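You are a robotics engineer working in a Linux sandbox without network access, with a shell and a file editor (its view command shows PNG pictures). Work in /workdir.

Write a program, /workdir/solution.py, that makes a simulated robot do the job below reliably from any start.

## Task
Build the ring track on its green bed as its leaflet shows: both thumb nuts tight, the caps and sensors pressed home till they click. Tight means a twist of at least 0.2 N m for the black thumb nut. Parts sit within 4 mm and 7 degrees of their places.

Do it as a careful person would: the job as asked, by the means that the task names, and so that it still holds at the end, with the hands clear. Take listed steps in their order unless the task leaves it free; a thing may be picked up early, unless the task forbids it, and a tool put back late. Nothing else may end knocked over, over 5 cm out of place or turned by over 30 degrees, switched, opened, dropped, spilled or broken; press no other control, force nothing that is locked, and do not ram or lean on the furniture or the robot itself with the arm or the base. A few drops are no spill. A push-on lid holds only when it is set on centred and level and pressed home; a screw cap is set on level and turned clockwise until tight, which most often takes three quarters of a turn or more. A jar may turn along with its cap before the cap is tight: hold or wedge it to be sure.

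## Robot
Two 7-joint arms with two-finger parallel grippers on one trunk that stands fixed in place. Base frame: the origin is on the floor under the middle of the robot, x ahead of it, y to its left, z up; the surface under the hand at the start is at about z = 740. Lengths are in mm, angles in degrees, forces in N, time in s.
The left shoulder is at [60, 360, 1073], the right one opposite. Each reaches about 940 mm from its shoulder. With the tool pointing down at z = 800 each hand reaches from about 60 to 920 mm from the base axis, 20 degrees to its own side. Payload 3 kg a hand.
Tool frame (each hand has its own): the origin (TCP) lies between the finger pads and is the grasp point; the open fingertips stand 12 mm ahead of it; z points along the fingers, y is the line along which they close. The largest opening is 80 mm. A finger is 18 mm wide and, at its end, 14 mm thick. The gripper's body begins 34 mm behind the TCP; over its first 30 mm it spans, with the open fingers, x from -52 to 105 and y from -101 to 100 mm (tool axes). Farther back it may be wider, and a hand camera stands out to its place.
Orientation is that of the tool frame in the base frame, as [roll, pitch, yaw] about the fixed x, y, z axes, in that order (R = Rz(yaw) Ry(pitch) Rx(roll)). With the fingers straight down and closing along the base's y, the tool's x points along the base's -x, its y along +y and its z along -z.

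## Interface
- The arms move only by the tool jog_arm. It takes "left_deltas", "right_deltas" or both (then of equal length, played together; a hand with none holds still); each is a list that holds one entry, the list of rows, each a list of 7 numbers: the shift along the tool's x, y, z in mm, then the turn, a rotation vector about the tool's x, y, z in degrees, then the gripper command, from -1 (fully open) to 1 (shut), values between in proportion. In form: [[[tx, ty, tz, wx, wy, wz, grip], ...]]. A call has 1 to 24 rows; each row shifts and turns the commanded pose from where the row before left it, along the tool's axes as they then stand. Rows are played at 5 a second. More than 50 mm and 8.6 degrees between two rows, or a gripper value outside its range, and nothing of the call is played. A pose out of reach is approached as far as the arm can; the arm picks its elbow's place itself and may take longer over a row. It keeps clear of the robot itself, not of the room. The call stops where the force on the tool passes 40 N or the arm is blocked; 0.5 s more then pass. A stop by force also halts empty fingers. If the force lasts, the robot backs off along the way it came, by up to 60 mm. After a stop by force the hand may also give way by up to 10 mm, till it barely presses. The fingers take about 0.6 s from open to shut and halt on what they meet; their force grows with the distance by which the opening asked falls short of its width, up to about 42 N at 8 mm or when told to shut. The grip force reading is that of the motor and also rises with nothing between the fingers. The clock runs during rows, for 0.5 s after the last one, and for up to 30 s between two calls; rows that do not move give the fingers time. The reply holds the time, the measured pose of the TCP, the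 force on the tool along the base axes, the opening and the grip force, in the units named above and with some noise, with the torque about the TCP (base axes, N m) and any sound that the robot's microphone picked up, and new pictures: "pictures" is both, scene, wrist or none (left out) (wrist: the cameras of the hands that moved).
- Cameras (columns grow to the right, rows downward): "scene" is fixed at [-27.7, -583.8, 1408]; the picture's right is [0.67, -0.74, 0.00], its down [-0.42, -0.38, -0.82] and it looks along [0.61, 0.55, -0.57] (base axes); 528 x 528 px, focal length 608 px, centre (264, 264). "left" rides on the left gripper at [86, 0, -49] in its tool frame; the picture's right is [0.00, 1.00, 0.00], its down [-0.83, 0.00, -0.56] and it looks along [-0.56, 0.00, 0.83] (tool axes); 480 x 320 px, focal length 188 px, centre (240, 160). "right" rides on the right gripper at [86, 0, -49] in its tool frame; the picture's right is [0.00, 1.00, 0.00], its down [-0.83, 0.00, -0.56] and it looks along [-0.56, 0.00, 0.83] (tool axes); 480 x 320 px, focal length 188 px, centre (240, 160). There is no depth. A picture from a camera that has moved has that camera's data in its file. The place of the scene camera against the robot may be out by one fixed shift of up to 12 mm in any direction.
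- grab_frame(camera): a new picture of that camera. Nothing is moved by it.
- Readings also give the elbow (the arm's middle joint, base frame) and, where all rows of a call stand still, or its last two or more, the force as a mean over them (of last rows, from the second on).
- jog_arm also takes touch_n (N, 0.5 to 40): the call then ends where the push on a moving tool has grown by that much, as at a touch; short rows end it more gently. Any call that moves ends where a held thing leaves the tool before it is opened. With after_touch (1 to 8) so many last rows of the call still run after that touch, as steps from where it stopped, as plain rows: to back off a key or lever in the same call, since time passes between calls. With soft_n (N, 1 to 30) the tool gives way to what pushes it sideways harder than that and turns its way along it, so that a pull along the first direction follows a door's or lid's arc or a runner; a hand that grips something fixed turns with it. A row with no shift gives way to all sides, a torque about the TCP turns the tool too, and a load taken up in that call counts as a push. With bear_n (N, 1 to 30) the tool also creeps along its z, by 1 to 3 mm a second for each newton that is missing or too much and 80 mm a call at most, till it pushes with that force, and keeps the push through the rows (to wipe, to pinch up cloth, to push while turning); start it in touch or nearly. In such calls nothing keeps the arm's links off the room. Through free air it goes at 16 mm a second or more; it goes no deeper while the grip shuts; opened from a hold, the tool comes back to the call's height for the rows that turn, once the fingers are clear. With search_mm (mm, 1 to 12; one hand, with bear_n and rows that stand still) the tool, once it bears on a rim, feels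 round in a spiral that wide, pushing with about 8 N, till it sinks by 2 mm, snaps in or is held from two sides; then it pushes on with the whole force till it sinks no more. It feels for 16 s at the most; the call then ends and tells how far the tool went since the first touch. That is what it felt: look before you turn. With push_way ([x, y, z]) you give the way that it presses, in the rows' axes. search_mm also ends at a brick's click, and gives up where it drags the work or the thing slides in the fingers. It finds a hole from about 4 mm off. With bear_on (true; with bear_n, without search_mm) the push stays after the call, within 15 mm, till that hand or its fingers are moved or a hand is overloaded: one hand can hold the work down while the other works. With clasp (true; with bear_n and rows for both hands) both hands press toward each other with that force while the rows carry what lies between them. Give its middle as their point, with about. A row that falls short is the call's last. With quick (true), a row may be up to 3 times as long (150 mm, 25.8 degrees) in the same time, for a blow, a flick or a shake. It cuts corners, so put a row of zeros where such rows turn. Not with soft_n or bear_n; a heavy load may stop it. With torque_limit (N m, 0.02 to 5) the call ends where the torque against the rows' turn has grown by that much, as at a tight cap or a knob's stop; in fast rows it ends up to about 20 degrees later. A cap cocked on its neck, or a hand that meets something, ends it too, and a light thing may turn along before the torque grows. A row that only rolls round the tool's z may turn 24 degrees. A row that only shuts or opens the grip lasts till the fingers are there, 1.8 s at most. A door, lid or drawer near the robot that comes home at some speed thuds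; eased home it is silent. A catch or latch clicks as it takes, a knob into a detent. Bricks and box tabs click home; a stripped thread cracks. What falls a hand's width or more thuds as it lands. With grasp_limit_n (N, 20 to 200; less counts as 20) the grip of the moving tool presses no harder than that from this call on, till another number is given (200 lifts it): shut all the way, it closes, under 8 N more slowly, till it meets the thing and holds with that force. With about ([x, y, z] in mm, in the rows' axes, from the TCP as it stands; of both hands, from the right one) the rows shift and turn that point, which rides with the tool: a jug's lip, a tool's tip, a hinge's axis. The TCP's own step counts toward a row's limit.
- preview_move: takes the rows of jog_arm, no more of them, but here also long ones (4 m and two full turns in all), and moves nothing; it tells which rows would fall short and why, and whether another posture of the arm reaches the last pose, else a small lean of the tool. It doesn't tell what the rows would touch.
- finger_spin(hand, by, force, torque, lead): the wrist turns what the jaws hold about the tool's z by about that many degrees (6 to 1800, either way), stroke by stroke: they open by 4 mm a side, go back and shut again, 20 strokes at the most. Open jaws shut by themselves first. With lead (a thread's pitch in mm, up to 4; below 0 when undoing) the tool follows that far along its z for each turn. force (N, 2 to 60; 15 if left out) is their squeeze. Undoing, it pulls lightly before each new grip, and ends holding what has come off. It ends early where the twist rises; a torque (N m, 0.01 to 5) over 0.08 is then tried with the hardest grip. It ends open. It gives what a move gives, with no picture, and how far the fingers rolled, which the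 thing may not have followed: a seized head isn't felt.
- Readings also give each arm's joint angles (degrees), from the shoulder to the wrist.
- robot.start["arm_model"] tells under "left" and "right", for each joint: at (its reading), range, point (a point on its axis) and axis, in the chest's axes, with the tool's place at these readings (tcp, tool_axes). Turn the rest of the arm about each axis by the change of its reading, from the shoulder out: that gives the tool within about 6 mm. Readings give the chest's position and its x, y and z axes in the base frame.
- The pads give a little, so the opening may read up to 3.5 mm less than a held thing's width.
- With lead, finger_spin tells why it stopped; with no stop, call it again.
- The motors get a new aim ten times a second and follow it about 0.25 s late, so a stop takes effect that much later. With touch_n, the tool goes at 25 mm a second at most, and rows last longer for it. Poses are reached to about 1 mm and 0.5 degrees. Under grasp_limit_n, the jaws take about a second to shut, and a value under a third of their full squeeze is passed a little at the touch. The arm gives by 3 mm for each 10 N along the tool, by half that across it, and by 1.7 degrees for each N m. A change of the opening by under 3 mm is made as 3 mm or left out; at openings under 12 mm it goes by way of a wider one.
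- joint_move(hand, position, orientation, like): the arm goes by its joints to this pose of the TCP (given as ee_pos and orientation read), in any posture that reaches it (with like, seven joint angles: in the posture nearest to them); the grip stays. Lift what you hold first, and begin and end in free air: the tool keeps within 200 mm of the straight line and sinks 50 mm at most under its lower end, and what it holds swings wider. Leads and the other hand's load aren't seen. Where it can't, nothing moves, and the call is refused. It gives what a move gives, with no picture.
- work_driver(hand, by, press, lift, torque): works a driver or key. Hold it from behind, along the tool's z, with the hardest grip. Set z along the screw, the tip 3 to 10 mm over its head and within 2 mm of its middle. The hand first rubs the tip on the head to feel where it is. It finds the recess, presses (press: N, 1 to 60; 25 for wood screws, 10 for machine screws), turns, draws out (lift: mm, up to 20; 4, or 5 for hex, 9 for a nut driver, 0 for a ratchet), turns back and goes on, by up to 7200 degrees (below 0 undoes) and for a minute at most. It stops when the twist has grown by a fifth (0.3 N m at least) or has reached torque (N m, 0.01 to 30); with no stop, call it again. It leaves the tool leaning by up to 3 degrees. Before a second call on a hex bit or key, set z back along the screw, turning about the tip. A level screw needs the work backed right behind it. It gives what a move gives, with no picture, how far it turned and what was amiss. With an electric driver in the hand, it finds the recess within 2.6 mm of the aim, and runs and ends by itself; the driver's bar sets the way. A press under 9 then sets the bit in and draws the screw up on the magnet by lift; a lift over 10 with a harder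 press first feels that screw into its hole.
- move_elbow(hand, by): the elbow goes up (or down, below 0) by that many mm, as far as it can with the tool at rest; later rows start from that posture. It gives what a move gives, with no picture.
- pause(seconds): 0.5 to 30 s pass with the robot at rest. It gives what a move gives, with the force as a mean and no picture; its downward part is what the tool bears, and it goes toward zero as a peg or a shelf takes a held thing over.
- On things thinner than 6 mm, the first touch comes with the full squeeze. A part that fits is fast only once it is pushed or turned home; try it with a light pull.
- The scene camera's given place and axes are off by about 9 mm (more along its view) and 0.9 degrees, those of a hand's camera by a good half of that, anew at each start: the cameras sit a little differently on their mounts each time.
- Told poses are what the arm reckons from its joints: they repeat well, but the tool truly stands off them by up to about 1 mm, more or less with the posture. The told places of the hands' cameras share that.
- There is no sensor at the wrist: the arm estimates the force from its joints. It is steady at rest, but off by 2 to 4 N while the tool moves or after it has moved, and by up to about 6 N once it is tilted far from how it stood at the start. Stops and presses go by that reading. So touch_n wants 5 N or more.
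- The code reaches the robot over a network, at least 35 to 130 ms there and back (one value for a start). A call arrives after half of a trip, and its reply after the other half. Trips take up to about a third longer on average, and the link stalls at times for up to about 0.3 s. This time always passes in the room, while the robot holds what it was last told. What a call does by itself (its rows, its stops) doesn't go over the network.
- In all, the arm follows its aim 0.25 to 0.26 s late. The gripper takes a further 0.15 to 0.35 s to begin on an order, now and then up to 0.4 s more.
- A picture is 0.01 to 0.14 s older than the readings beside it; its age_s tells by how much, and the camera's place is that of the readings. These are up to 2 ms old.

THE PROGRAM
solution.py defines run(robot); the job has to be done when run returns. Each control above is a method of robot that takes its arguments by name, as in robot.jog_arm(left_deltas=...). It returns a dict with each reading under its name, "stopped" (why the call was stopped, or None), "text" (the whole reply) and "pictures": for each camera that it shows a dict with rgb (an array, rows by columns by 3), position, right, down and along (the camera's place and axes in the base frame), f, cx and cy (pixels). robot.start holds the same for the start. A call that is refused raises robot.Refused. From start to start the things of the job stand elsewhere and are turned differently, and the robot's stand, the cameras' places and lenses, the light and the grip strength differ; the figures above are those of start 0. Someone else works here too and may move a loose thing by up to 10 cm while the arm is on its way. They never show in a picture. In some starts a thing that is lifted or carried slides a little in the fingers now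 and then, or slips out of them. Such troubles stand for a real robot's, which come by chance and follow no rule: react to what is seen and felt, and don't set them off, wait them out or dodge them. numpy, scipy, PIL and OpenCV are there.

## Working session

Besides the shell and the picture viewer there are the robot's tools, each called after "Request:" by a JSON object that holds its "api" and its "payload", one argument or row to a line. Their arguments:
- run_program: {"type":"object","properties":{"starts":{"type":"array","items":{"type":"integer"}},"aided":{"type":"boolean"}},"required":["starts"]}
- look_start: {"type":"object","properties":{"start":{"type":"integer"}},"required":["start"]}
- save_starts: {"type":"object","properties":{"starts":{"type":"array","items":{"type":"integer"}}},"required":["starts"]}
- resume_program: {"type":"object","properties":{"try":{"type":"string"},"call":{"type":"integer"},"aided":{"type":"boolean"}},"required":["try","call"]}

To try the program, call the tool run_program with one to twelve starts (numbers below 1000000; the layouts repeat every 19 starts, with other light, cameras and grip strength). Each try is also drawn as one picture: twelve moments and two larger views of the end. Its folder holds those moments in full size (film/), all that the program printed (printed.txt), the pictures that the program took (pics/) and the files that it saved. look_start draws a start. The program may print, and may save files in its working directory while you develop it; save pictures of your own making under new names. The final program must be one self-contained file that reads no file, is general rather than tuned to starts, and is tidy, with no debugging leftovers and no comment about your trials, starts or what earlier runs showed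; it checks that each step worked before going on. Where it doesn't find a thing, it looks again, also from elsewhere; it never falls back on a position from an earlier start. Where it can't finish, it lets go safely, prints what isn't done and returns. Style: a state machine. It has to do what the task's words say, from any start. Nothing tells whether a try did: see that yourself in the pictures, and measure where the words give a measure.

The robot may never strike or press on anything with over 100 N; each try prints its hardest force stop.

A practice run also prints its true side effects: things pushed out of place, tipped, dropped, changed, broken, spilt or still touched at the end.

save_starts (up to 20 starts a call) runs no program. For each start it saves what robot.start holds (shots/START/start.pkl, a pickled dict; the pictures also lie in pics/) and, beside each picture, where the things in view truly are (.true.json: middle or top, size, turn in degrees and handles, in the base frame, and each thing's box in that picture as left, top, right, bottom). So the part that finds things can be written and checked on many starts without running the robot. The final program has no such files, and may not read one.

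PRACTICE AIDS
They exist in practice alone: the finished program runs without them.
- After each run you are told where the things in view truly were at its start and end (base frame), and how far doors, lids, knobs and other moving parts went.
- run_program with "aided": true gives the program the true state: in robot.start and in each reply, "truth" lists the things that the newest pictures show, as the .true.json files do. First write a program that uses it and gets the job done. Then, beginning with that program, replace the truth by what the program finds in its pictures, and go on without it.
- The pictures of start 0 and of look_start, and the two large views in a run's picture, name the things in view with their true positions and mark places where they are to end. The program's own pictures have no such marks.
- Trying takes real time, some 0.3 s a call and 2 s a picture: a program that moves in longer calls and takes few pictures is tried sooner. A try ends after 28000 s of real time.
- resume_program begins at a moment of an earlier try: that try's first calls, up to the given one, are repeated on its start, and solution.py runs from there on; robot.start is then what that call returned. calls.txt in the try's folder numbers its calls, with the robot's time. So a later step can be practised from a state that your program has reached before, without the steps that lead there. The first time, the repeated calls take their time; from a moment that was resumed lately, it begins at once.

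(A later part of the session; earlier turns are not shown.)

```bash
cd /workdir && n=$(grep -n "STATE choose left sensor" runs/048_start196/log.txt | head -1 | cut -d: -f1); sed -n "$n,\$p" runs/048_start196/log.txt | grep -v "   view" | cut -c1-200 | head -190
```

```text
STATE choose left sensor call 419
   #420 jog r t1064 [ 299.2 -429.5 1028.3] F [ 2.1 -0.3 -1.1] w 59.7
plan sensor [ 109. -120.    8.] final left cost 19.3 leans 30 60 [ 8.6  0.  24. ]  1s
STATE approach left sensor call 422
   #423 jog l t1069 [421.  -73.6 831.1] F [-0.6  1.7  1.5] w 30.4
   #424 jog l t1070 [420.  -73.9 831. ] F [-0.2  1.8  0.9] w 30.4
   #425 jog l t1071 [420.  -73.8 830.9] F [-0.3  1.9  0.7] w 30.4
follow sensor 0.68 [ 0.   1.4 -0.5  2.9  0.  -0. ]
   #426 jog l t1073 [420.9 -74.  786.8] F [0.1 1.1 1.3] w 30.4
   #427 jog l t1073 [420.9 -74.1 786.9] F [0.3 1.1 1.4] w 30.4
follow sensor 0.63 [ 0.   0.1 -0.   0.8  0.  -0. ]
STATE grasp left sensor call 427
   #428 jog l t1076 [420.4 -73.6 757.4] F [-1.5  1.8  1.3] w 30.4 touch_n=10
   #429 jog l t1078 [420.3 -73.6 757.4] F [-1.4  1.8  1.1] w 14.8
STATE lift left sensor call 429
   #430 jog l t1079 [420.  -73.8 791.5] F [-0.1  2.4  0.4] w 14.8
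STATE carry left sensor call 430
   #431 jog l t1080 [420.  -73.9 791.6] F [-0.2  2.4  0.3] w 14.8
inhand 0.49 [-6.7  0.   4.  -0.   0.6 -0. ] true [ 1. -0. 11.] tilt 90 err [-5.  0.  4.]
   #432 jog l t1086 [404.3  -8.6 849.7] F [0.6 1.7 1.9] w 14.8
   #433 jog l t1090 [397.8  20.2 793.4] F [0.8 2.  1. ] w 14.8
STATE set_down left sensor call 433
   #434 jog l t1091 [397.8  20.1 793.6] F [0.5 2.  1. ] w 14.8
inhand 0.58 [ 0.3 -0.  -0.3  0.   0.4 -0. ] true [ 0. -0. 11.] tilt 90 err [-4.  0.  4.]
   #435 jog l t1097 [398.5  19.7 757.2] F [1.2 2.  2.6] w 14.8 touch_n=6 stopped in row 24 (left hand): TOUCH
   #436 jog l t1098 [398.4  19.6 757.2] F [1.2 1.8 2.4] w 23.8
   #437 jog l t1100 [399.1  19.6 796.9] F [ 1.4  1.1 -1. ] w 23.8
STATE search left sensor call 437
   #438 jog l t1103 [373.9  79.3 920.4] F [-0.2  0.4  0.8] w 79.6
   #439 jog l t1104 [373.9  79.2 920.3] F [-0.3  0.4  0.9] w 79.6
   #440 jog l t1105 [374.  -39.7 920.3] F [-0.5  1.8  1. ] w 79.6
   #441 jog l t1106 [374.  -39.9 920.2] F [-0.9  1.6  0.7] w 79.6
   #442 jog l t1108 [464.2  20.6 920.3] F [-0.4  0.9  0.3] w 79.6
   #443 jog l t1108 [463.9  20.4 920.3] F [-0.4  0.8  0.3] w 79.6
follow sensor 0.15 [-3.3  3.7 -0.   0.  -0.   0. ]
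found sensor[  19. -151.    8.] tilt90 missing [] clutter 1s
STATE choose left sensor call 443
plan sensor [  19. -151.    8.] final left cost 19.3 leans 30 60 [-8.6  0.  24. ]  1s
STATE approach left sensor call 445
   #446 jog l t1113 [399.6  21.2 832.1] F [-0.8  0.9  0. ] w 30.0
   #447 jog l t1114 [399.6  21.2 832.1] F [-0.7  0.6 -0.2] w 30.0
   #448 jog l t1114 [399.6  21.2 832.1] F [-0.8  0.8 -0.1] w 30.0
follow sensor 0.69 [ 0.   0.3 -0.1  1.8  0.   0. ]
   #449 jog l t1116 [399.9  20.2 786.8] F [1.2 1.9 0.1] w 30.0
   #450 jog l t1117 [399.8  20.2 786.9] F [1.2 2.  0.4] w 30.0
follow sensor 0.67 [ 0.  -0.1 -0.1 -0.5  0.   0. ]
STATE grasp left sensor call 450
   #451 jog l t1120 [399.7  21.1 757.2] F [1.  0.8 1.7] w 30.0 touch_n=10
   #452 jog l t1122 [399.7  21.1 757.2] F [1.  0.9 1.5] w 14.8
STATE lift left sensor call 452
   #453 jog l t1123 [399.2  21.3 792.3] F [ 0.9  0.9 -0.1] w 14.8
STATE carry left sensor call 453
   #454 jog l t1124 [399.3  21.3 792.2] F [1.2 0.9 0.1] w 14.8
inhand 0.58 [-0.5 -0.   0.5  0.   0.8  0. ] true [ 1. -0. 11.] tilt 90 err [1. 0. 1.]
   #455 jog l t1130 [506.  102.3 905.4] F [-0.6  0.6 -1. ] w 14.8
   #456 jog l t1132 [538.1 126.8 906.2] F [-0.7  1.9  0.7] w 14.8
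STATE insert left sensor call 456
   #457 jog l t1133 [538.  126.5 906.3] F [-1.4  1.8  0.5] w 14.8
inhand 0.43 [ 1.1  0.2 -0.1 -0.  -1.1  0. ] true [ 1.  0. 12.] tilt 1 err [ 2. -0.  0.]
   #458 jog l t1135 [537.  126.  894.2] F [0.9 1.7 0.6] w 14.8
   #459 jog l t1136 [537.1 126.1 894.4] F [1.  1.6 0.5] w 14.8
inhand 0.44 [ -0.8  -0.2  -0.4   0.1 -15.2  -0. ] true [ 1.  0. 11.] tilt 0 err [-2. -0.  0.]
base rail 0.55 [ 0.2 -0.2 -0.   0.  -0.   0. ]
seat [537.6 126.2 878.1] shift [-0.3 -0.2 -0. ]
   #460 jog l t1139 [537.4 126.1 887.5] F [ 0.2  1.9 -0.5] w 14.8 touch_n=6 stopped in row 10 (left hand): TOUCH
   #461 jog l t1141 [538.  125.8 887.3] F [-1.2  0.4  8.6] w 14.8 bear_n=8
   #462 jog l t1158 [538.7 131.3 883.3] F [-3.3  1.1 11. ] w 14.8 bear_n=10 search_mm=3 the left tool went since the first touch: [0.7, 5.2, -4.0]
   #463 jog l t1159 [538.7 131.  883.4] F [-2.8  0.9 10.6] w 14.8
inhand 0.57 [-0.  -0.1 -0.1  0.  -0.2  0. ] true [ 1.  0. 11.] tilt 15 err [-2. -0.  0.]
   #464 jog l t1160 [539.5 131.6 902.9] F [-0.5  1.3  0.7] w 14.8
   #465 jog l t1161 [539.5 131.7 902.8] F [-0.6  1.4  0.9] w 14.8
inhand 0.57 [ 0.1 -0.   0.  -0.   0.2  0. ] true [ 1.  0. 11.] tilt 15 err [-2. -0.  0.]
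STATE carry left sensor call 465
   #466 jog l t1163 [539.5 131.7 902.8] F [-0.7  1.1  0.7] w 14.8
inhand 0.56 [ 0.1 -0.  -0.1 -0.   0.1  0. ] true [ 1.  0. 11.] tilt 15 err [-2. -0.  0.]
   #467 jog l t1164 [538.2 126.  904.7] F [-0.6  1.4  2.7] w 14.8
STATE insert left sensor call 467
   #468 jog l t1165 [538.2 126.1 904.8] F [-0.6  1.5  2.4] w 14.8
inhand 0.58 [ 0.   0.  -0.1 -0.  -0.   0. ] true [ 1.  1. 11.] tilt 15 err [-2. -1. -0.]
   #469 jog l t1167 [538.3 126.  892.4] F [-1.8  2.3  0.2] w 14.8
   #470 jog l t1168 [538.2 126.  892.4] F [-1.8  2.3  0.4] w 14.8
inhand 0.59 [ 0.1  0.  -0.  -0.   0.2  0. ] true [ 1. -0. 11.] tilt 15 err [-2.  0.  0.]
base rail 0.32 [ 0.  -0.2  0.  -0.   0.   0. ]
seat [537.9 126.1 878.2] shift [0. 0. 0.]
   #471 jog l t1171 [537.9 126.2 887.2] F [-1.9  1.3  0.2] w 14.8 touch_n=6 stopped in row 9 (left hand): TOUCH
   #472 jog l t1173 [538.1 126.1 887.1] F [-3.6  1.5  8.5] w 14.8 bear_n=8
   #473 jog l t1190 [535.9 129.  885.9] F [ 0.1 -1.   8.2] w 14.8 bear_n=10 search_mm=3 the left tool went since the first touch: [-2.2, 2.9, -1.5]
   #474 jog l t1191 [535.9 129.  885.9] F [ 0.  -0.9  8.1] w 14.8
inhand 0.59 [-0.2  0.  -0.2 -0.  -0.4  0. ] true [ 1.  1. 11.] tilt 15 err [-3. -1. -0.]
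   #475 jog l t1192 [535.  130.2 902. ] F [ 0.5  2.  -1.1] w 14.8
   #476 jog l t1193 [535.  130.1 901.9] F [ 0.7  2.  -1.1] w 14.8
inhand 0.58 [ 0.1 -0.   0.1  0.   0.   0. ] true [ 1.  1. 11.] tilt 15 err [-2. -1. -0.]
STATE carry left sensor call 476
   #477 jog l t1195 [535.  130.2 902. ] F [ 0.5  2.1 -1.1] w 14.8
inhand 0.59 [ 0.1 -0.   0.   0.  -0.  -0. ] true [ 1.  1. 11.] tilt 15 err [-2. -1. -0.]
   #478 jog l t1196 [537.7 126.6 904.3] F [-0.8  1.4 -0.9] w 14.8
STATE insert left sensor call 478
   #479 jog l t1197 [537.6 126.6 904.3] F [-0.6  1.3 -0.8] w 14.8
inhand 0.58 [ 0.   0.  -0.1  0.   0.  -0. ] true [ 2.  0. 11.] tilt 16 err [-3. -0. -0.]
   #480 jog l t1203 [393.8  12.1 786.4] F [-0.3  2.3  1.4] w 14.8
STATE set_down left sensor call 480
   #481 jog l t1204 [393.7  12.2 786.4] F [-0.2  2.5  1.6] w 14.8
inhand 0.56 [-3.6  0.1  3.8 -0.   7.7 -0. ] true [ 1.  0. 11.] tilt 106 err [-4. -0.  3.]
   #482 jog l t1209 [393.   13.2 757.6] F [0.2 3.1 3.3] w 14.8 touch_n=6 stopped in row 20 (left hand): TOUCH
   #483 jog l t1210 [393.   13.2 757.6] F [0.3 2.8 3. ] w 23.8
   #484 jog l t1212 [392.5  14.  797.6] F [0.1 2.8 2.6] w 23.8
STATE search left sensor call 484
   #485 jog l t1216 [373.6  79.6 920.6] F [-0.1  0.6  0.4] w 80.0
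   #486 jog l t1217 [373.5  79.6 920.5] F [0.  0.9 0.2] w 80.0
   #487 jog l t1218 [373.3 -40.4 920.5] F [-1.3  0.3  1.4] w 80.0
   #488 jog l t1219 [373.4 -40.1 920.6] F [-1.2  0.2  1.2] w 80.0
   #489 jog l t1221 [463.8  19.6 920.6] F [ 0.6  1.5 -0.4] w 80.0
   #490 jog l t1221 [463.6  19.3 920.7] F [ 0.9  1.2 -0.3] w 80.0
follow sensor 0.09 [-2.8 -1.4  0.   0.  -0.7 -0. ]
found sensor[  19. -151.    8.] tilt90 missing [] clutter 2s
STATE choose left sensor call 490
plan sensor [  19. -151.    8.] final left cost 18.6 leans 30 60 [ 8.6 -0.  24. ]  1s
STATE approach left sensor call 492
   #493 jog l t1227 [393.3  13.1 832.6] F [0.8 2.1 0.6] w 30.4
   #494 jog l t1228 [393.3  13.2 832.6] F [0.9 2.2 0.7] w 30.4
   #495 jog l t1229 [393.3  13.2 832.6] F [0.7 2.2 0.6] w 30.4
follow sensor 0.66 [ 0.   1.1 -0.9  1.6  0.  -0. ]
   #496 jog l t1231 [393.2  14.4 786.7] F [-1.   2.  -0.4] w 30.4
   #497 jog l t1232 [393.3  14.4 786.9] F [-1.   1.9 -0.5] w 30.4
follow sensor 0.67 [ 0.  -0.5 -0.  -0.2  0.  -0. ]
STATE grasp left sensor call 497
   #498 jog l t1235 [393.4  14.3 757.3] F [0.4 2.5 1.9] w 30.4 touch_n=10
   #499 jog l t1237 [393.4  14.4 757.2] F [0.2 2.4 1.6] w 14.8
STATE lift left sensor call 499
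   #500 jog l t1238 [393.2  14.1 791.8] F [0.5 0.8 1.8] w 14.8
STATE carry left sensor call 500
   #501 jog l t1239 [393.2  14.1 791.7] F [0.5 0.9 1.8] w 14.8
inhand 0.48 [-0.2 -0.   0.4  0.   0.1  0. ] true [ 2.  1. 11.] tilt 90 err [ 0. -1.  1.]
   #502 jog l t1245 [519.8 117.5 906.7] F [ 0.4  1.2 -0.8] w 14.8
   #503 jog l t1246 [538.5 127.  905.9] F [0.3 1.3 0.8] w 14.8
STATE insert left sensor call 503
   #504 jog l t1247 [538.2 127.  905.9] F [0.4 1.5 0.8] w 14.8
inhand 0.46 [ 0.3  0.1  0.2 -0.  -0.5  0. ] true [ 1.  0. 11.] tilt 0 err [ 1. -0.  0.]
   #505 jog l t1249 [537.6 126.5 893.8] F [ 0.6 -0.1  0.7] w 14.8
   #506 jog l t1250 [537.7 126.5 894. ] F [ 0.8 -0.1  0.8] w 14.8
inhand 0.48 [ -0.5  -0.2  -0.3   0.1 -15.1  -0. ] true [ 2. -0. 11.] tilt 0 err [-3.  0.  0.]
base rail 0.62 [ 0.  0. -0. -0. -0. -0.]
seat [538.2 126.6 878.2] shift [ 0. -0. -0.]
   #507 jog l t1253 [538.  126.4 887.9] F [0.5 1.  1.1] w 14.8 touch_n=6 stopped in row 9 (left hand): TOUCH
   #508 jog l t1255 [538.2 126.3 887.9] F [-1.   1.4  8.9] w 14.8 bear_n=8
   #509 jog l t1272 [534.8 124.5 886.2] F [-0.5 -2.5  7.6] w 14.8 bear_n=10 search_mm=3 the left tool went since the first touch: [-3.5, -2.0, -1.6]
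   #510 jog l t1273 [534.8 124.5 886.2] F [-0.6 -2.4  7.6] w 14.8
inhand 0.53 [-0.2  0.  -0.1 -0.  -0.5 -0. ] true [ 2. -0. 11.] tilt 15 err [-3.  0.  0.]
   #511 jog l t1274 [533.3 124.8 902.4] F [ 0.1 -0.8  0.5] w 14.8
   #512 jog l t1275 [533.3 124.7 902.4] F [-0.4 -0.6  0.5] w 14.8
inhand 0.57 [ 0.2 -0.1  0.1  0.   0.2 -0. ] true [ 1.  0. 11.] tilt 15 err [-3. -0.  1.]
STATE carry left sensor call 512
   #513 jog l t1277 [533.3 124.7 902.4] F [ 0.  -0.8  0.3] w 14.8
inhand 0.56 [ 0.  -0.  -0.1  0.   0.1 -0. ] true [ 1.  0. 11.] tilt 15 err [-3. -0.  1.]
   #514 jog l t1279 [537.7 126.8 903.5] F [-0.9  2.3  0.2] w 14.8
STATE insert left sensor call 514
   #515 jog l t1280 [537.7 126.8 903.6] F [-0.8  2.6  0.2] w 14.8
inhand 0.56 [ 0.   0.  -0.  -0.   0.3  0. ] true [ 1.  0. 11.] tilt 16 err [-2. -0.  0.]
   #516 jog l t1281 [537.6 126.5 892.1] F [-0.6  0.1 -0.5] w 14.8
   #517 jog l t1282 [537.6 126.5 892.2] F [-0.4  0.  -0.4] w 14.8
inhand 0.58 [ 0.1  0.1 -0.  -0.   0.3 -0. ] true [ 2.  0. 11.] tilt 16 err [-3. -0.  0.]
base rail 0.33 [-0.  0. -0.  0. -0. -0.]
seat [538.  126.4 878.2] shift [0. 0. 0.]
   #518 jog l t1285 [537.3 126.5 887.7] F [-0.6  0.9  1.1] w 14.8 touch_n=6 stopped in row 8 (left hand): TOUCH
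   #519 jog l t1287 [537.8 126.5 887.7] F [-1.4  1.5  9.5] w 14.8 bear_n=8
   #520 jog l t1304 [538.1 125.7 884.6] F [0.6 1.1 9.2] w 14.8 bear_n=10 search_mm=3 the left tool went since the first touch: [0.2, -0.9, -3.1]
   #521 jog l t1305 [538.  125.5 884.6] F [0.3 1.1 9.7] w 14.8
inhand 0.52 [-0.3 -0.  -0.3  0.  -0.1 -0. ] true [ 1.  0. 11.] tilt 16 err [-3. -1.  0.]
   #522 jog l t1307 [536.7 125.6 902. ] F [0.  0.2 1.4] w 14.8
   #523 jog l t1308 [536.7 125.5 901.9] F [0.1 0.4 1.7] w 14.8
inhand 0.56 [ 0.1 -0.   0.   0.   0.  -0. ] true [ 1. -0. 11.] tilt 16 err [-3. -0.  0.]
STATE carry left sensor call 523
   #524 jog l t1309 [536.7 125.5 901.9] F [0.  0.2 1.6] w 14.8
inhand 0.56 [ 0.1  0.  -0.   0.  -0.  -0. ] true [ 1. -0. 11.] tilt 16 err [-3. -0.  0.]
   #525 jog l t1311 [537.5 125.6 904.4] F [-0.2  0.4  0.2] w 14.8
STATE insert left sensor call 525
   #526 jog l t1312 [537.5 125.6 904.4] F [-0.2  0.4  0.1] w 14.8
inhand 0.56 [ 0.  0.  0. -0.  0. -0.] true [ 1.  0. 11.] tilt 16 err [-2. -0.  0.]
   #527 jog l t1317 [392.7  13.2 786.9] F [2.  3.1 2.3] w 14.8
STATE set_down left sensor call 527
   #528 jog l t1318 [392.8  13.3 787. ] F [2.  2.9 2.3] w 14.8
inhand 0.53 [-3.6  0.   3.8  0.   7.5 -0. ] true [ 1.  0. 11.] tilt 106 err [-5. -0.  4.]
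   #529 jog l t1324 [393.1  13.5 757. ] F [-1.4  2.9  2.2] w 14.8 touch_n=6 stopped in row 21 (left hand): TOUCH
   #530 jog l t1325 [393.1  13.5 757. ] F [-1.   3.   1.8] w 23.8
   #531 jog l t1326 [393.3  14.  797.2] F [0.6 2.1 1.3] w 23.8
STATE search left sensor call 531
   #532 jog l t1330 [374.6  80.  920.6] F [-0.2  2.2  1.5] w 79.6
   #533 jog l t1331 [374.6  79.8 920.5] F [-0.3  2.2  1.6] w 79.6
   #534 jog l t1333 [373.8 -40.4 920.7] F [0.9 1.3 1.5] w 79.6
   #535 jog l t1334 [373.9 -40.1 920.7] F [0.7 1.3 1.5] w 79.6
```

```bash
cd /workdir && cat src/d_finder.py
```

```text
# How far a part's pose may be out: shifts and turns along level axes that head the way it does.
ON_LEVEL = (4, 4, 0.3, 0.2, 0.2, 12)
EDGE_ON = (3, 0.1, 0.4, 0.2, 4, 2)
NEAR_SEAT = (3, 2, 0.4, 1, 4, 2)
ASKEW = (4, 4, 4, 10, 10, 12)
SEATED = (2, 2, 3, 1, 1, 1)
IN_PLACE = (0.6, 0.6, 0.1, 0.05, 0.05, 0.2)


class Finder:
    """Finds parts in a few pictures. known are the things that may hide them or look like them."""

    def __init__(self, views, known):
        self.views, self.known = views, known
        self._evidence, self._hidden = {}, {}

    def evidence(self, view, paint):
        """Each pixel's word for (1) or against (-1) that paint; 0 where it can't tell."""
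        if view not in self._hidden:
            self._hidden[view] = view.cover(bodies_of(self.known), 1)
        if (view, paint) not in self._evidence:
            alike = [pair for pair in bodies_of(self.known) if pair[0].paint in ALIKE.get(paint, ())
                     or pair[0].paint in (paint, None)]
            word = view.paint(paint) - (1 - view.paint(paint)) * (0.4 + 0.6 * view.paint("table"))
            word[~view.open | view.cover(alike, 1) | (self._hidden[view] & (word < 0))] = 0
            self._evidence[view, paint] = word
        return self._evidence[view, paint]

    def match(self, view, kind, pose, reach):
        """The word for a part at each shift of up to reach pixels, the most that it could be
        without a shift, and the part's area."""
        to_camera, eye = inv(view.pose) @ pose, carry(inv(pose), view.pose[:3, 3])
        solids = [s for s in kind.shape.solids if not s.mark or s.normals[-1] @ eye > s.offsets[-1]]
        solids.sort(key=lambda s: (s.mark, round(carry(pose, s.middle)[2]), -norm(s.middle - eye)))
        outlines = [view.outline(solid, to_camera) for solid in solids]
        low = np.clip(np.vstack(outlines).min(0) - 6, 0, view.size - 2).astype(int)
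        high = np.clip(np.vstack(outlines).max(0) + 7, low + 1, view.size).astype(int)
        paints = sorted({solid.paint for solid in solids})
        labels = np.zeros((high - low)[::-1], np.uint8)
        for solid, outline in zip(solids, outlines):
            cv2.fillConvexPoly(labels, np.round((outline - low) * 16).astype(np.int32),
                               paints.index(solid.paint) + 1, shift=4)
        rim = (cv2.dilate(labels, np.ones((7, 7), np.uint8)) > 0) & (labels == 0)
        total, most = 0, 0
        for index, paint in enumerate(paints):
            window = np.pad(self.evidence(view, paint), reach)[low[1]:high[1] + 2 * reach,
                                                               low[0]:high[0] + 2 * reach]
            mask = labels == index + 1
            total = total + cv2.matchTemplate(window, mask.astype(np.float32), cv2.TM_CCORR)
            most += np.count_nonzero(window[reach:, reach:][:mask.shape[0], :mask.shape[1]][mask])
            if paint == kind.paint:
                total -= cv2.matchTemplate(np.maximum(window, 0), rim.astype(np.float32), cv2.TM_CCORR)
        return total, most, np.count_nonzero(labels)

    def best_views(self, kind, pose, count):
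        """The nearest and steepest views of those that show most of a part."""
        worth = []
        for view in self.views:
            _, most, area = self.match(view, kind, pose, 0)
            pixels = view.project(carry(pose, kind.shape.corners))
            framed = ((pixels > 0) & (pixels < view.size)).all(1).mean()
            sight = view.pose[:3, 3] - pose[:3, 3]
            worth.append((framed + 0.1) * (most / (area + 1) * sight[2] / (sight @ sight)) ** 2)
        order = np.argsort(worth)[::-1][:count]
        return [self.views[i] for i in order if worth[i] >= 0.1 * max(worth)]

    def likeness(self, views, kind, pose):
        total, most, area = np.sum([(t.item(), m, a) for t, m, a in
                                    (self.match(view, kind, pose, 0) for view in views)], 0)
        return total / (0.7 * most + 0.3 * area + 20)

    def misses(self, thing, plainly):
        """Whether good looks at a thing's place speak that plainly against it; 1 is bare table."""
        views = [view for view in self.views if norm(view.pose[:3, 3] - thing.middle) < 300]
        sums = np.array([(t.item(), m, a) for t, m, a in
                         (self.match(view, thing.kind, thing.pose, 0) for view in views)
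                         if m > max(0.8 * a, 100)]).reshape(-1, 3).sum(0)
        return sums[0] < -plainly * sums[1]

    def slide(self, view, kind, pose, millimetres):
        """Shift a part on its level to where the picture shows it best."""
        middle = carry(pose, kind.shape.middle)
        reach = math.ceil(millimetres * view.focal / norm(middle - view.pose[:3, 3]))
        _, best, _, where = cv2.minMaxLoc(self.match(view, kind, pose, reach)[0])
        moved = view.ground(view.project(middle) + where - reach, middle[2])
        return best, shift(*(moved - middle)) @ pose

    def screens(self, point):
        """The known bodies that may hide a part at that point."""
        return bodies_of(thing for thing in self.known if thing.kind.paint
                         and norm(thing.middle - point) < thing.kind.shape.radius + 100)

    def refine(self, views, kind, pose, spread=ON_LEVEL, reaches=(4, 3, 2, 1.5)):
        """Lay a part on its edges. Returns how sure, and where."""
        middle = shift(*carry(pose, kind.shape.middle)) @ turn(z=heading(pose[:3, 0]))

        def at(x):
            return middle @ nudge(x) @ inv(middle) @ pose

        x, share = fit_edges([(view, kind.shape) for view in views],
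                             lambda x: [inv(view.pose) @ at(x) for view in views],
                             spread, reaches, self.screens(middle[:3, 3]))
        return (share + self.likeness(views, kind, at(x))) / 2, at(x)

    def follow(self, kind, pose, spread):
        """Find a part again near that pose. Returns how sure, and where."""
        views, most = self.best_views(kind, pose, 3), 2 * np.array(spread[:3])
        axes = turn(z=heading(pose[:3, 0]))[:3, :3]
        by = (self.slide(views[0], kind, pose, most.max())[1] - pose)[:3, 3] @ axes
        slid = shift(*axes @ np.clip(by, -most, most)) @ pose
        return max((self.refine(views, kind, start, spread) for start in (pose, slid)), key=by_first)

    def in_hand(self, kind, held, taken, doubt):
        """A part's pose on the tool, after how sure that is. It was last held so, and first taken
        so; that it has sunk, slid or swung since has to be surer by doubt."""
        view, to_camera = self.views[0], inv(self.views[0].camera.mount)
        screens = self.screens(carry(view.tool @ held, kind.shape.middle))
        down = unit(-view.tool[2, :3] * (1, 0, 1))

        def edge_length(pose):
            return view.edge_points(kind.shape, to_camera @ pose, screens)[3].sum() + 1

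        def looks(pose):
            return self.likeness([view], kind, view.tool @ pose)

        def refined(start, cost=0.0):
            x, share = fit_edges([(view, kind.shape)], lambda x: [to_camera @ slip(*x) @ start],
                                 (2, 0.6, 1.5, 0.5, 0.5, 0.5), (4, 3, 2, 1.5), screens)
            pose = slip(*x) @ start
            share *= min(edge_length(pose) / edge_length(held), 1)
            return (2 * share + max(looks(pose), 0)) / 3 - cost, pose

        def slip(sink, slide, swing, across=0.0, roll=0.0, twist=0.0):
            by = sink * down + slide * np.cross((0, 1, 0), down) + (0, across, 0)
            return shift(*by) @ turn(roll, swing, twist)

        starts = [(slip(sink, slide, swing) @ held, abs(slide) / 40 + abs(swing) / 400)
                  for sink in (-5, -2.5, 0, 2.5, 5, 7.5, 10) for slide in (-4, 0, 4)
                  for swing in (-24, -15, -7, 0, 7, 15, 24)]
        starts.sort(key=lambda start: start[1] - looks(start[0]))
        sure, pose = max(refined(held), refined(taken), key=by_first)
        other = max((refined(*start) for start in starts[:6]), key=by_first)
        if other[0] > max(sure + doubt, 0.38):
            return other
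        return sure, pose if sure > 0.35 else held

    def spots(self, kind, grid):
        """Places on the grid's level where the pictures show that kind's paint."""
        lying = kind.lying(np.eye(4), kind.ways_up[0])
        corners = carry(lying, np.vstack([solid.corners for solid in kind.shape.solids
                                          if solid.paint == kind.paint]))
        words = [self.evidence(view, kind.paint) for view in self.views]
        shares = grid.gather(self.views, [np.maximum(word, 0) for word in words],
                             0.7 * corners[:, 2].max(), [word != 0 for word in words])
        if kind.long:
            score, spot = grid.best_rectangle(shares, *np.ptp(corners, axis=0)[:2], range(0, 180, 3))
            return [spot] if score > 0.2 else []
        blobs = blur(shares, 5 / grid.cell) - 0.7 * blur(shares, 25 / grid.cell)
        peaks = (blobs > 0.15) & (blobs == ndimage.maximum_filter(blobs, int(30 / grid.cell)))
        cells = sorted(np.argwhere(peaks), key=lambda cell: -blobs[tuple(cell)])
        return [grid.place(column, row) for row, column in cells[:12]]

    def settle(self, kind, spot, ways_up):
        """The likeliest pose of such a part near the spot, after how sure that is."""
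        best = (-1.0, None)
        for way_up in ways_up:
            level = [twin for twin in kind.twins if (way_up @ twin @ inv(way_up))[2, 2] > 0.999]
            doubts = [0] if way_up is kind.ways_up[0] else range(-18, 19, 6)
            yaws = np.add.outer((0, 180), doubts).flat if kind.long else range(0, 360 // len(level), 15)
            poses = [kind.lying(spot @ turn(z=yaw), way_up) for yaw in yaws]
            views = self.best_views(kind, poses[0], 3)
            tries = [self.slide(views[0], kind, pose, min(0.7 * kind.shape.radius, 24)) for pose in poses]
            tries.sort(key=by_first, reverse=True)
            for _, pose in tries[:2]:
                if self.likeness(views, kind, pose) > 0.1:
                    best = max(best, self.refine(views, kind, pose), key=by_first)
        return best

    def climb(self, views, kind, pose):
        """Shift and tip a part for as long as that makes it cover its paint better."""
        best = self.likeness(views, kind, pose)
        sight = unit(carry(pose, kind.shape.middle) - views[0].pose[:3, 3])
        for size in (6, 6, 6, 3, 3, 1.5):
            angle = min(math.degrees(1.5 * size / kind.shape.radius), 4 * size)
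            middle = shift(*kind.shape.middle)
            for sign, axis in itertools.product((1, -1), np.vstack([sight, np.eye(3)])):
                for other in (shift(*sign * size * axis) @ pose,
                              pose @ middle @ turn(*sign * angle * axis) @ inv(middle)):
                    best, pose = max((best, pose), (self.likeness(views, kind, other), other), key=by_first)
        return pose

    def lean(self, kind, pose):
        """The likeliest pose of a part that leans on something near that one, after how sure that is."""
        views = self.best_views(kind, pose, 3)
        sure, pose = self.refine(views, kind, self.climb(views, kind, pose), ASKEW, (5, 4, 3, 2, 1.5))
        leaning = Thing(kind, pose)
        stands = propped(leaning, self.known, 3) and leaning.corners[:, 2].min() > TABLE_Z - 5
        return sure - 0.05 if stands else -1.0, pose

    def settle_anyhow(self, kind, spot):
        """Like settle, for a part that may lie any way up, or lean on something."""
        level = sorted((self.settle(kind, spot, [way_up]) for way_up in kind.ways_up), key=by_first)
        askew = [self.lean(kind, pose) for _, pose in level[-2:]
                 if pose is not None and propped(Thing(kind, pose), self.known, 12)]
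        return max(level[-1:] + askew, key=by_first)

    def find(self, kinds, grids, strayed, enough):
        """The parts of these kinds that lie on the grids' levels, the surest first."""
        guesses, found = [], []
        for kind, grid in itertools.product(kinds, grids):
            for spot in self.spots(kind, grid):
                lying = Thing(kind, kind.lying(spot, kind.ways_up[0]))
                if not strayed:
                    guesses.append((*self.settle(kind, spot, kind.ways_up[:1]), kind))
                elif grid is grids[0] or propped(lying, self.known, 5):
                    guesses.append((*self.settle_anyhow(kind, spot), kind))
        for sure, pose, kind in sorted(guesses, key=by_first, reverse=True):
            thing = Thing(kind, pose, strayed)
            if sure > enough and not any(overlap(thing, other) for other in found + self.known):
                found.append(thing)
        return found


def propped(thing, others, distance):
    """Whether a thing comes that near to one of the others."""
    points = carry(thing.pose, thing.kind.shape.points[::2])
    return any(solid.distance(carry(inv(pose), points)).min() < distance
               for solid, pose in bodies_of(other for other in others if norm(other.middle - thing.middle)
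                                            < other.kind.shape.radius + thing.kind.shape.radius + distance))


def overlap(a, b):
    """Whether two things can't both be where they are."""
    core = np.vstack([share * solid.points[::3] + (1 - share) * solid.middle
                      for solid in a.kind.shape.bodies for share in (0, 0.7)
                      if solid.paint == a.kind.paint])
    core = carry(inv(b.pose) @ a.pose, core)
    return (any(solid.distance(core).min() < -3 * a.kind.plate for solid in b.kind.shape.bodies)
            or a.kind is b.kind and norm(a.middle - b.middle) < 15)


def find_leaflet(views, bed):
    """The leaflet's pose, from the foot of the patch of table that it hides."""
    grid = Grid(bed, (-350, 40), (350, 300), 2)
    hidden = 1.0 - grid.shows(views, "table")
    x, y = np.meshgrid(np.arange(-230, 231, 2.0), np.arange(-60, 61, 2.0))
    best = (0.0, None)
    for yaw in range(-8, 9):
        along, back, _ = carry(turn(z=-yaw), np.stack([x, y, 0 * x], -1)).T
        inside = (np.abs(along) < 210) & (back > 0) & (back < 20)
        rim = (np.abs(along) < 226) & (back > -16) & (back < 20) & ~inside
        kernel = (inside / inside.sum() - rim / rim.sum()).T
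        _, score, _, cell = cv2.minMaxLoc(cv2.filter2D(hidden, -1, kernel))
        best = max(best, (score, grid.place(*cell, yaw)), key=by_first)
    return best[1] if best[0] > 0.3 else None
```

```bash
cd /workdir && cat src/c_vision.py
```

```text
# ----------------------------------------------------------------------------------------------
# Pictures
# ----------------------------------------------------------------------------------------------

# Each paint's brightness, red and blue against the table's (logarithms), as one or two ranges.
PAINTS = {
    "blue": [((-1.6, 0.3), (-0.7, -0.1), (0.33, 1.1))],
    "brass": [((-1.8, 0.6), (0.08, 0.36), (-1.7, -0.48))],
    "copper": [((-1.6, -0.3), (0.26, 0.85), (-1.1, -0.15))],
    "dark": [((-3.2, -0.5), (-0.15, 0.1), (0.025, 0.26)), ((-3.4, -1.0), (-0.15, 0.3), (-0.2, 0.26))],
    "green": [((-1.6, 0.0), (-0.9, -0.2), (-0.25, 0.15))],
    "grey": [((-0.6, 0.8), (-0.11, -0.01), (0.052, 0.19))],
    "hole": [((-3.8, -0.6), (-1.5, 2.0), (-2.0, 2.0))],
    "orange": [((-1.9, 0.4), (0.27, 0.8), (-0.95, -0.16))],
    "red": [((-1.6, 0.1), (0.65, 1.8), (-0.38, 0.15))],
    "steel": [((-1.1, 0.8), (-0.12, 0.1), (0.025, 0.19))],
    "table": [((-0.9, 0.35), (-0.035, 0.035), (-0.05, 0.04))],
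    "white": [((-0.5, 0.8), (-0.08, 0.01), (0.03, 0.14))],
    "wood": [((-1.2, 0.2), (0.08, 0.28), (-0.46, -0.12))],
    "yellow": [((-1.5, 0.5), (0.03, 0.24), (-1.2, -0.38))],
}
ALIKE = {"brass": ["yellow"], "yellow": ["brass"], "copper": ["orange"], "orange": ["copper"],
         "white": ["grey", "steel"], "grey": ["white", "steel"], "steel": ["grey", "white"]}


def finger_solids(width):
    tip = box(-9.5, 9.5, 0, 14, -10, 12)
    shank = Solid(box(-11, 11, 8, 28, -42, 0).low, box(-10, 10, 3, 15, -42, -5).high, None)
    return [solid.moved(turn(z=side) @ shift(y=width / 2))
            for side in (0, 180) for solid in (tip, shank)]


def tones(rgb):
    logs = np.log(rgb + 6.0)
    return np.stack([np.log(rgb.mean(-1) + 6.0), logs[..., 0] - logs[..., 1],
                     logs[..., 2] - logs[..., 1]], -1)


def blur(image, sigma):
    return cv2.GaussianBlur(np.asarray(image, np.float32), (0, 0), sigma)


def read(image, pixels, interpolation=cv2.INTER_LINEAR):
    """The image's values at a two-dimensional array of pixels."""
    pixels = pixels.astype(np.float32)
    return cv2.remap(image, pixels[..., 0], pixels[..., 1], interpolation,
                     borderMode=cv2.BORDER_REPLICATE)


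@dataclass
class Camera:
    """A hand camera: its pose on the tool, and the tone that the table has in it."""
    mount: np.ndarray
    table_tone: np.ndarray = None


class View:
    """A hand camera's picture with the pose that it was taken from."""

    def __init__(self, picture, camera, tool, width):
        self.rgb, self.camera, self.tool, self.width = picture["rgb"], camera, tool, width
        self.focal = picture["f"]
        self.centre = np.array([picture["cx"], picture["cy"]]) - 0.5
        self.size = np.array(self.rgb.shape[1::-1])
        self.soft = blur(self.rgb, 0.6)
        self._tones, self._open, self._paints = None, None, {}

    @property
    def pose(self):
        return self.tool @ self.camera.mount

    def pixels(self, points):
        """Where points that are given in the camera's frame show."""
        return points[..., :2] / np.maximum(points[..., 2:], 1.0) * self.focal + self.centre

    def project(self, points):
        return self.pixels(carry(inv(self.pose), points))

    def ground(self, pixels, height):
        """Where the rays through these pixels meet a level."""
        flat = (np.asarray(pixels, float) - self.centre) / self.focal
        pose = self.pose
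        rays = flat @ pose[:3, :2].T + pose[:3, 2]
        return pose[:3, 3] + rays * (height - pose[2, 3]) / np.minimum(rays[..., 2:], -1e-3)

    def outline(self, solid, pose):
        """The outline in the picture of a solid with that pose in the camera's frame."""
        corners = carry(pose, solid.corners)
        ahead, behind = corners[corners[:, 2] > 8], corners[corners[:, 2] <= 8]
        if len(ahead) and len(behind):
            a, b = ahead[:, None], behind[None]
            cuts = a + (b - a) * (a[..., 2:] - 8) / (a[..., 2:] - b[..., 2:])
            ahead = np.vstack([ahead, cuts.reshape(-1, 3)])
        if not len(ahead):
            return np.full((3, 2), -10.0)
        return cv2.convexHull(self.pixels(ahead).astype(np.float32))[:, 0]

    def cover(self, bodies, grow=0):
        """The mask of what these (solid, pose) pairs cover."""
        mask = np.zeros(self.rgb.shape[:2], np.uint8)
        to_camera = inv(self.pose)
        for solid, pose in bodies:
            outline = self.outline(solid, to_camera @ pose)
            cv2.fillConvexPoly(mask, np.round(outline * 16).astype(np.int32), 1, shift=4)
        return cv2.dilate(mask, np.ones((2 * grow + 1,) * 2, np.uint8)) > 0

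    @property
    def open(self):
        """The mask of what the hand itself doesn't hide."""
        if self._open is None:
            own = finger_solids(self.width + 2) + [box(-22, 22, -101, 101, -100, -36)]
            self._open = ~self.cover([(solid, self.tool) for solid in own], 3)
            self._open[[0, -1]] = self._open[:, [0, -1]] = False
        return self._open

    @property
    def tones(self):
        """Each pixel's tone against that of the table around it."""
        if self._tones is None:
            tone = tones(self.soft) - self.camera.table_tone
            small = cv2.resize(tone, None, fx=0.25, fy=0.25, interpolation=cv2.INTER_AREA)
            around = np.zeros_like(small)
            for spread, sigma in (((0.5, 0.04, 0.04), 16), ((0.25, 0.025, 0.025), 7)):
                weight = np.exp(-0.5 * (((small - around) / spread) ** 2).sum(-1))
                weight *= self.open[2::4, 2::4]
                around = ((blur(small * weight[..., None], sigma) + 0.01 * around)
                          / (blur(weight, sigma)[..., None] + 0.01))
            self._tones = (tone - cv2.resize(around, tuple(self.size))).astype(np.float32)
        return self._tones

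    def paint(self, name):
        """How much each pixel looks like that paint, from 0 to 1."""
        if name not in self._paints:
            margins = [(np.minimum(self.tones - low, high - self.tones) / (high - low)).min(-1)
                       for low, high in np.array(PAINTS[name], np.float32).transpose(0, 2, 1)]
            self._paints[name] = np.clip(0.5 + 5 * np.max(margins, 0), 0, 1)
        return self._paints[name]

    def edge_points(self, shape, pose, screens=()):
        """The shape's visible edge points: indices, pixels, normals and weights.

        The pose is in the camera's frame; screens are (solid, pose) pairs that may hide it."""
        shown = shape.seen_from(inv(pose)[:3, 3])
        pixels = self.pixels(carry(pose, shape.points[shown]))
        shown = shown[((pixels > 4) & (pixels < self.size - 5)).all(1)]
        shown = shown[carry(pose, shape.points[shown])[:, 2] > 15]
        for solid, place in [(s, self.tool) for s in finger_solids(self.width + 2)] + list(screens):
            to_solid = inv(place) @ self.pose
            points = carry(to_solid @ pose, shape.points[shown])
            shown = shown[~solid.hides(to_solid[:3, 3], points, 1.0 if place is self.tool else -0.5)]
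        pixels = self.pixels(carry(pose, shape.points[shown]))
        along = self.pixels(carry(pose, shape.points[shown] + shape.steps[shown])) - pixels
        weights = np.minimum(norm(along, axis=1) / 3, 1)
        return shown, pixels, unit(along)[:, ::-1] * [-1, 1], weights

    def find_edges(self, pixels, normals, reach):
        """How far along each normal the likeliest edge lies, and how distinct it is."""
        if not len(pixels):
            return np.zeros(0), np.zeros(0)
        steps = np.arange(-reach - 1, reach + 1.01, 0.5)
        line = pixels[:, None] + steps[:, None] * normals[:, None]
        along = (normals[:, ::-1] * [1.2, -1.2])[:, None]
        profile = sum(read(self.soft, line + k * along, cv2.INTER_CUBIC) for k in (-1, 0, 1)) / 3
        slope = norm(profile[:, 2:] - profile[:, :-2], axis=2)
        steps, before, here, after = steps[2:-2], slope[:, :-2], slope[:, 1:-1], slope[:, 2:]
        score = np.minimum(here, 25) * np.exp(-(steps / reach) ** 2)
        score *= (here >= before) & (here > after)
        best = np.arange(len(pixels)), score.argmax(1)
        before, here, after = before[best], here[best], after[best]
        strength = np.clip((here - 2.5) / 8, 0, 1) * (score[best] > 0)
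        peak = 0.25 * (before - after) / np.minimum(before - 2 * here + after, -1e-6)
        return np.where(strength > 0, steps[best[1]] + peak, 0), strength


def fit_edges(shots, place, spread, reaches=(4, 3, 2, 2, 1.5), screens=(), start=None):
    """Lay shapes on the edges in pictures.

    shots are (view, shape) pairs; place(x) gives each shape's pose in its camera's frame; spread
    tells how far from zero each x may be expected. Returns x and the share of edges found."""
    spread = np.array(spread, float)
    x = np.zeros(len(spread)) if start is None else start
    for reach in reaches:
        matches, weights, total = [], [], 1e-6
        for (view, shape), pose in zip(shots, place(x)):
            shown, pixels, normals, weight = view.edge_points(shape, pose, screens)
            offsets, strength = view.find_edges(pixels, normals, reach)
            matches.append((view, shape.points[shown], pixels + offsets[:, None] * normals, normals))
            weights.append(weight * strength)
            total += weight.sum()
        weights = np.concatenate(weights)

        def misses(values):
            return np.concatenate([((view.pixels(carry(pose, points)) - found) * normals).sum(1)
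                                   for (view, points, found, normals), pose
                                   in zip(matches, place(values))])

        miss = misses(x)
        slopes = np.array([(misses(x + d) - miss) / 1e-3 for d in np.eye(len(x)) * 1e-3]).T
        step = np.zeros(len(x))
        for scale in (reach / 2, reach / 3, reach / 4, reach / 4):
            weight = weights / (1 + ((miss + slopes @ step) / scale) ** 2) ** 2
            step = -np.linalg.solve(slopes.T @ (slopes * weight[:, None]) + np.diag(spread ** -2),
                                    slopes.T @ (weight * miss) + x / spread ** 2)
        x = x + step
    return x, (weights * (np.abs(miss + slopes @ step) < 0.8)).sum() / total


class Grid:
    """A level map of the table, on which what several pictures show is laid together."""

    def __init__(self, frame, low, high, cell):
        self.frame, self.low, self.cell = frame, np.array(low, float), cell
        self.x, self.y = np.meshgrid(*(np.arange(a, b, cell) for a, b in zip(low, high)))

    def points(self, height):
        return carry(self.frame, np.stack([self.x, self.y, np.full(self.x.shape, height)], -1))

    def place(self, column, row, yaw=0.0):
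        return self.frame @ shift(*(self.low + self.cell * np.array([column, row]))) @ turn(z=yaw)

    def gather(self, views, images, height, masks=None):
        """The images' mean on the level at that height, near and steep views counting most."""
        points = self.points(height)
        total, weights = np.zeros(self.x.shape), np.zeros(self.x.shape)
        for view, image, mask in zip(views, images, masks or [view.open for view in views]):
            pixels = view.project(points)
            sight = view.pose[:3, 3] - points
            weight = read(mask.astype(np.float32), pixels)
            weight = weight * (200 * sight[..., 2] / (sight ** 2).sum(-1)) ** 2
            total += weight * read(image, pixels)
            weights += weight
        return (total / (weights + 0.01)).astype(np.float32)

    def shows(self, views, paint):
        """The mask of where any of the pictures shows that paint."""
        points = self.points(0)
        return np.max([read(view.paint(paint) * view.open, view.project(points)) for view in views], 0) > 0.6

    def best_rectangle(self, shares, length, width, yaws):
        """The pose of the rectangle that stands out most on a map, and by how much."""
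        half = math.ceil((math.hypot(length, width) / 2 + 12) / self.cell)
        cells = np.stack(np.meshgrid(*[np.arange(-half, half + 1) * self.cell] * 2), -1)
        best = (-1.0, None)
        for yaw in yaws:
            beyond = (np.abs(cells @ turn(z=yaw)[:2, :2]) - [length / 2, width / 2]).max(-1)
            inside, rim = beyond < 0, (beyond > 2) & (beyond < 12)
            kernel = (inside / inside.sum() - rim / rim.sum()).astype(np.float32)
            scores = cv2.filter2D(shares, -1, kernel, borderType=cv2.BORDER_CONSTANT)
            _, score, _, (column, row) = cv2.minMaxLoc(scores)
            best = max(best, (score, self.place(column, row, yaw)), key=by_first)
        return best


def learn_table_tone(views, frame, low, high):
    """Take the table's tone in a camera from what its pictures show of that patch."""
    points = Grid(frame, low, high, 6).points(0)
    seen = []
    for view in views:
        pixels = view.project(points)
        seen.append(read(tones(view.soft), pixels)[read(view.open.astype(np.float32), pixels) > 0.9])
    views[0].camera.table_tone = np.median(np.vstack(seen), 0)


def find_bed(views):
    """The bed's rough pose, or None."""
    grid = Grid(shift(z=TABLE_Z), (250, -500), (1050, 500), 4)
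    green = grid.gather(views, [view.paint("green") for view in views], 15)
    score, pose = grid.best_rectangle(green, 226, 68, range(-130, -49, 4))
    return pose if score > 0.3 else None


def calibrate(views, bed):
    """Find how the camera sits on the tool from its pictures of the bare bed.

    Returns the camera's mount, the bed's pose and the share of edges found."""
    mount = views[0].camera.mount
    spread = np.array([5, 5, 5, 0.5, 0.5, 0.5, 15, 15, 1, 4.0])

    def bed_at(x):
        return bed @ shift(*x[6:9]) @ turn(z=x[9])

    def place(x):
        return [inv(view.tool @ mount @ nudge(x[:6])) @ bed_at(x) for view in views]

    outlines = []
    for view in views:
        outline = copy.copy(view)
        outline.soft = np.dstack([blur(view.paint("green") * 120, 1.5)] * 3)
        outlines.append((outline, BED_OUTLINE))
    x, _ = fit_edges(outlines, place, spread, (24, 20, 16, 12, 9, 6))
    x, share = fit_edges([(view, BED) for view in views], place, spread,
                         (5, 4, 3, 3, 2, 2, 1.5), start=x)
    return mount @ nudge(x[:6]), bed_at(x), share
```

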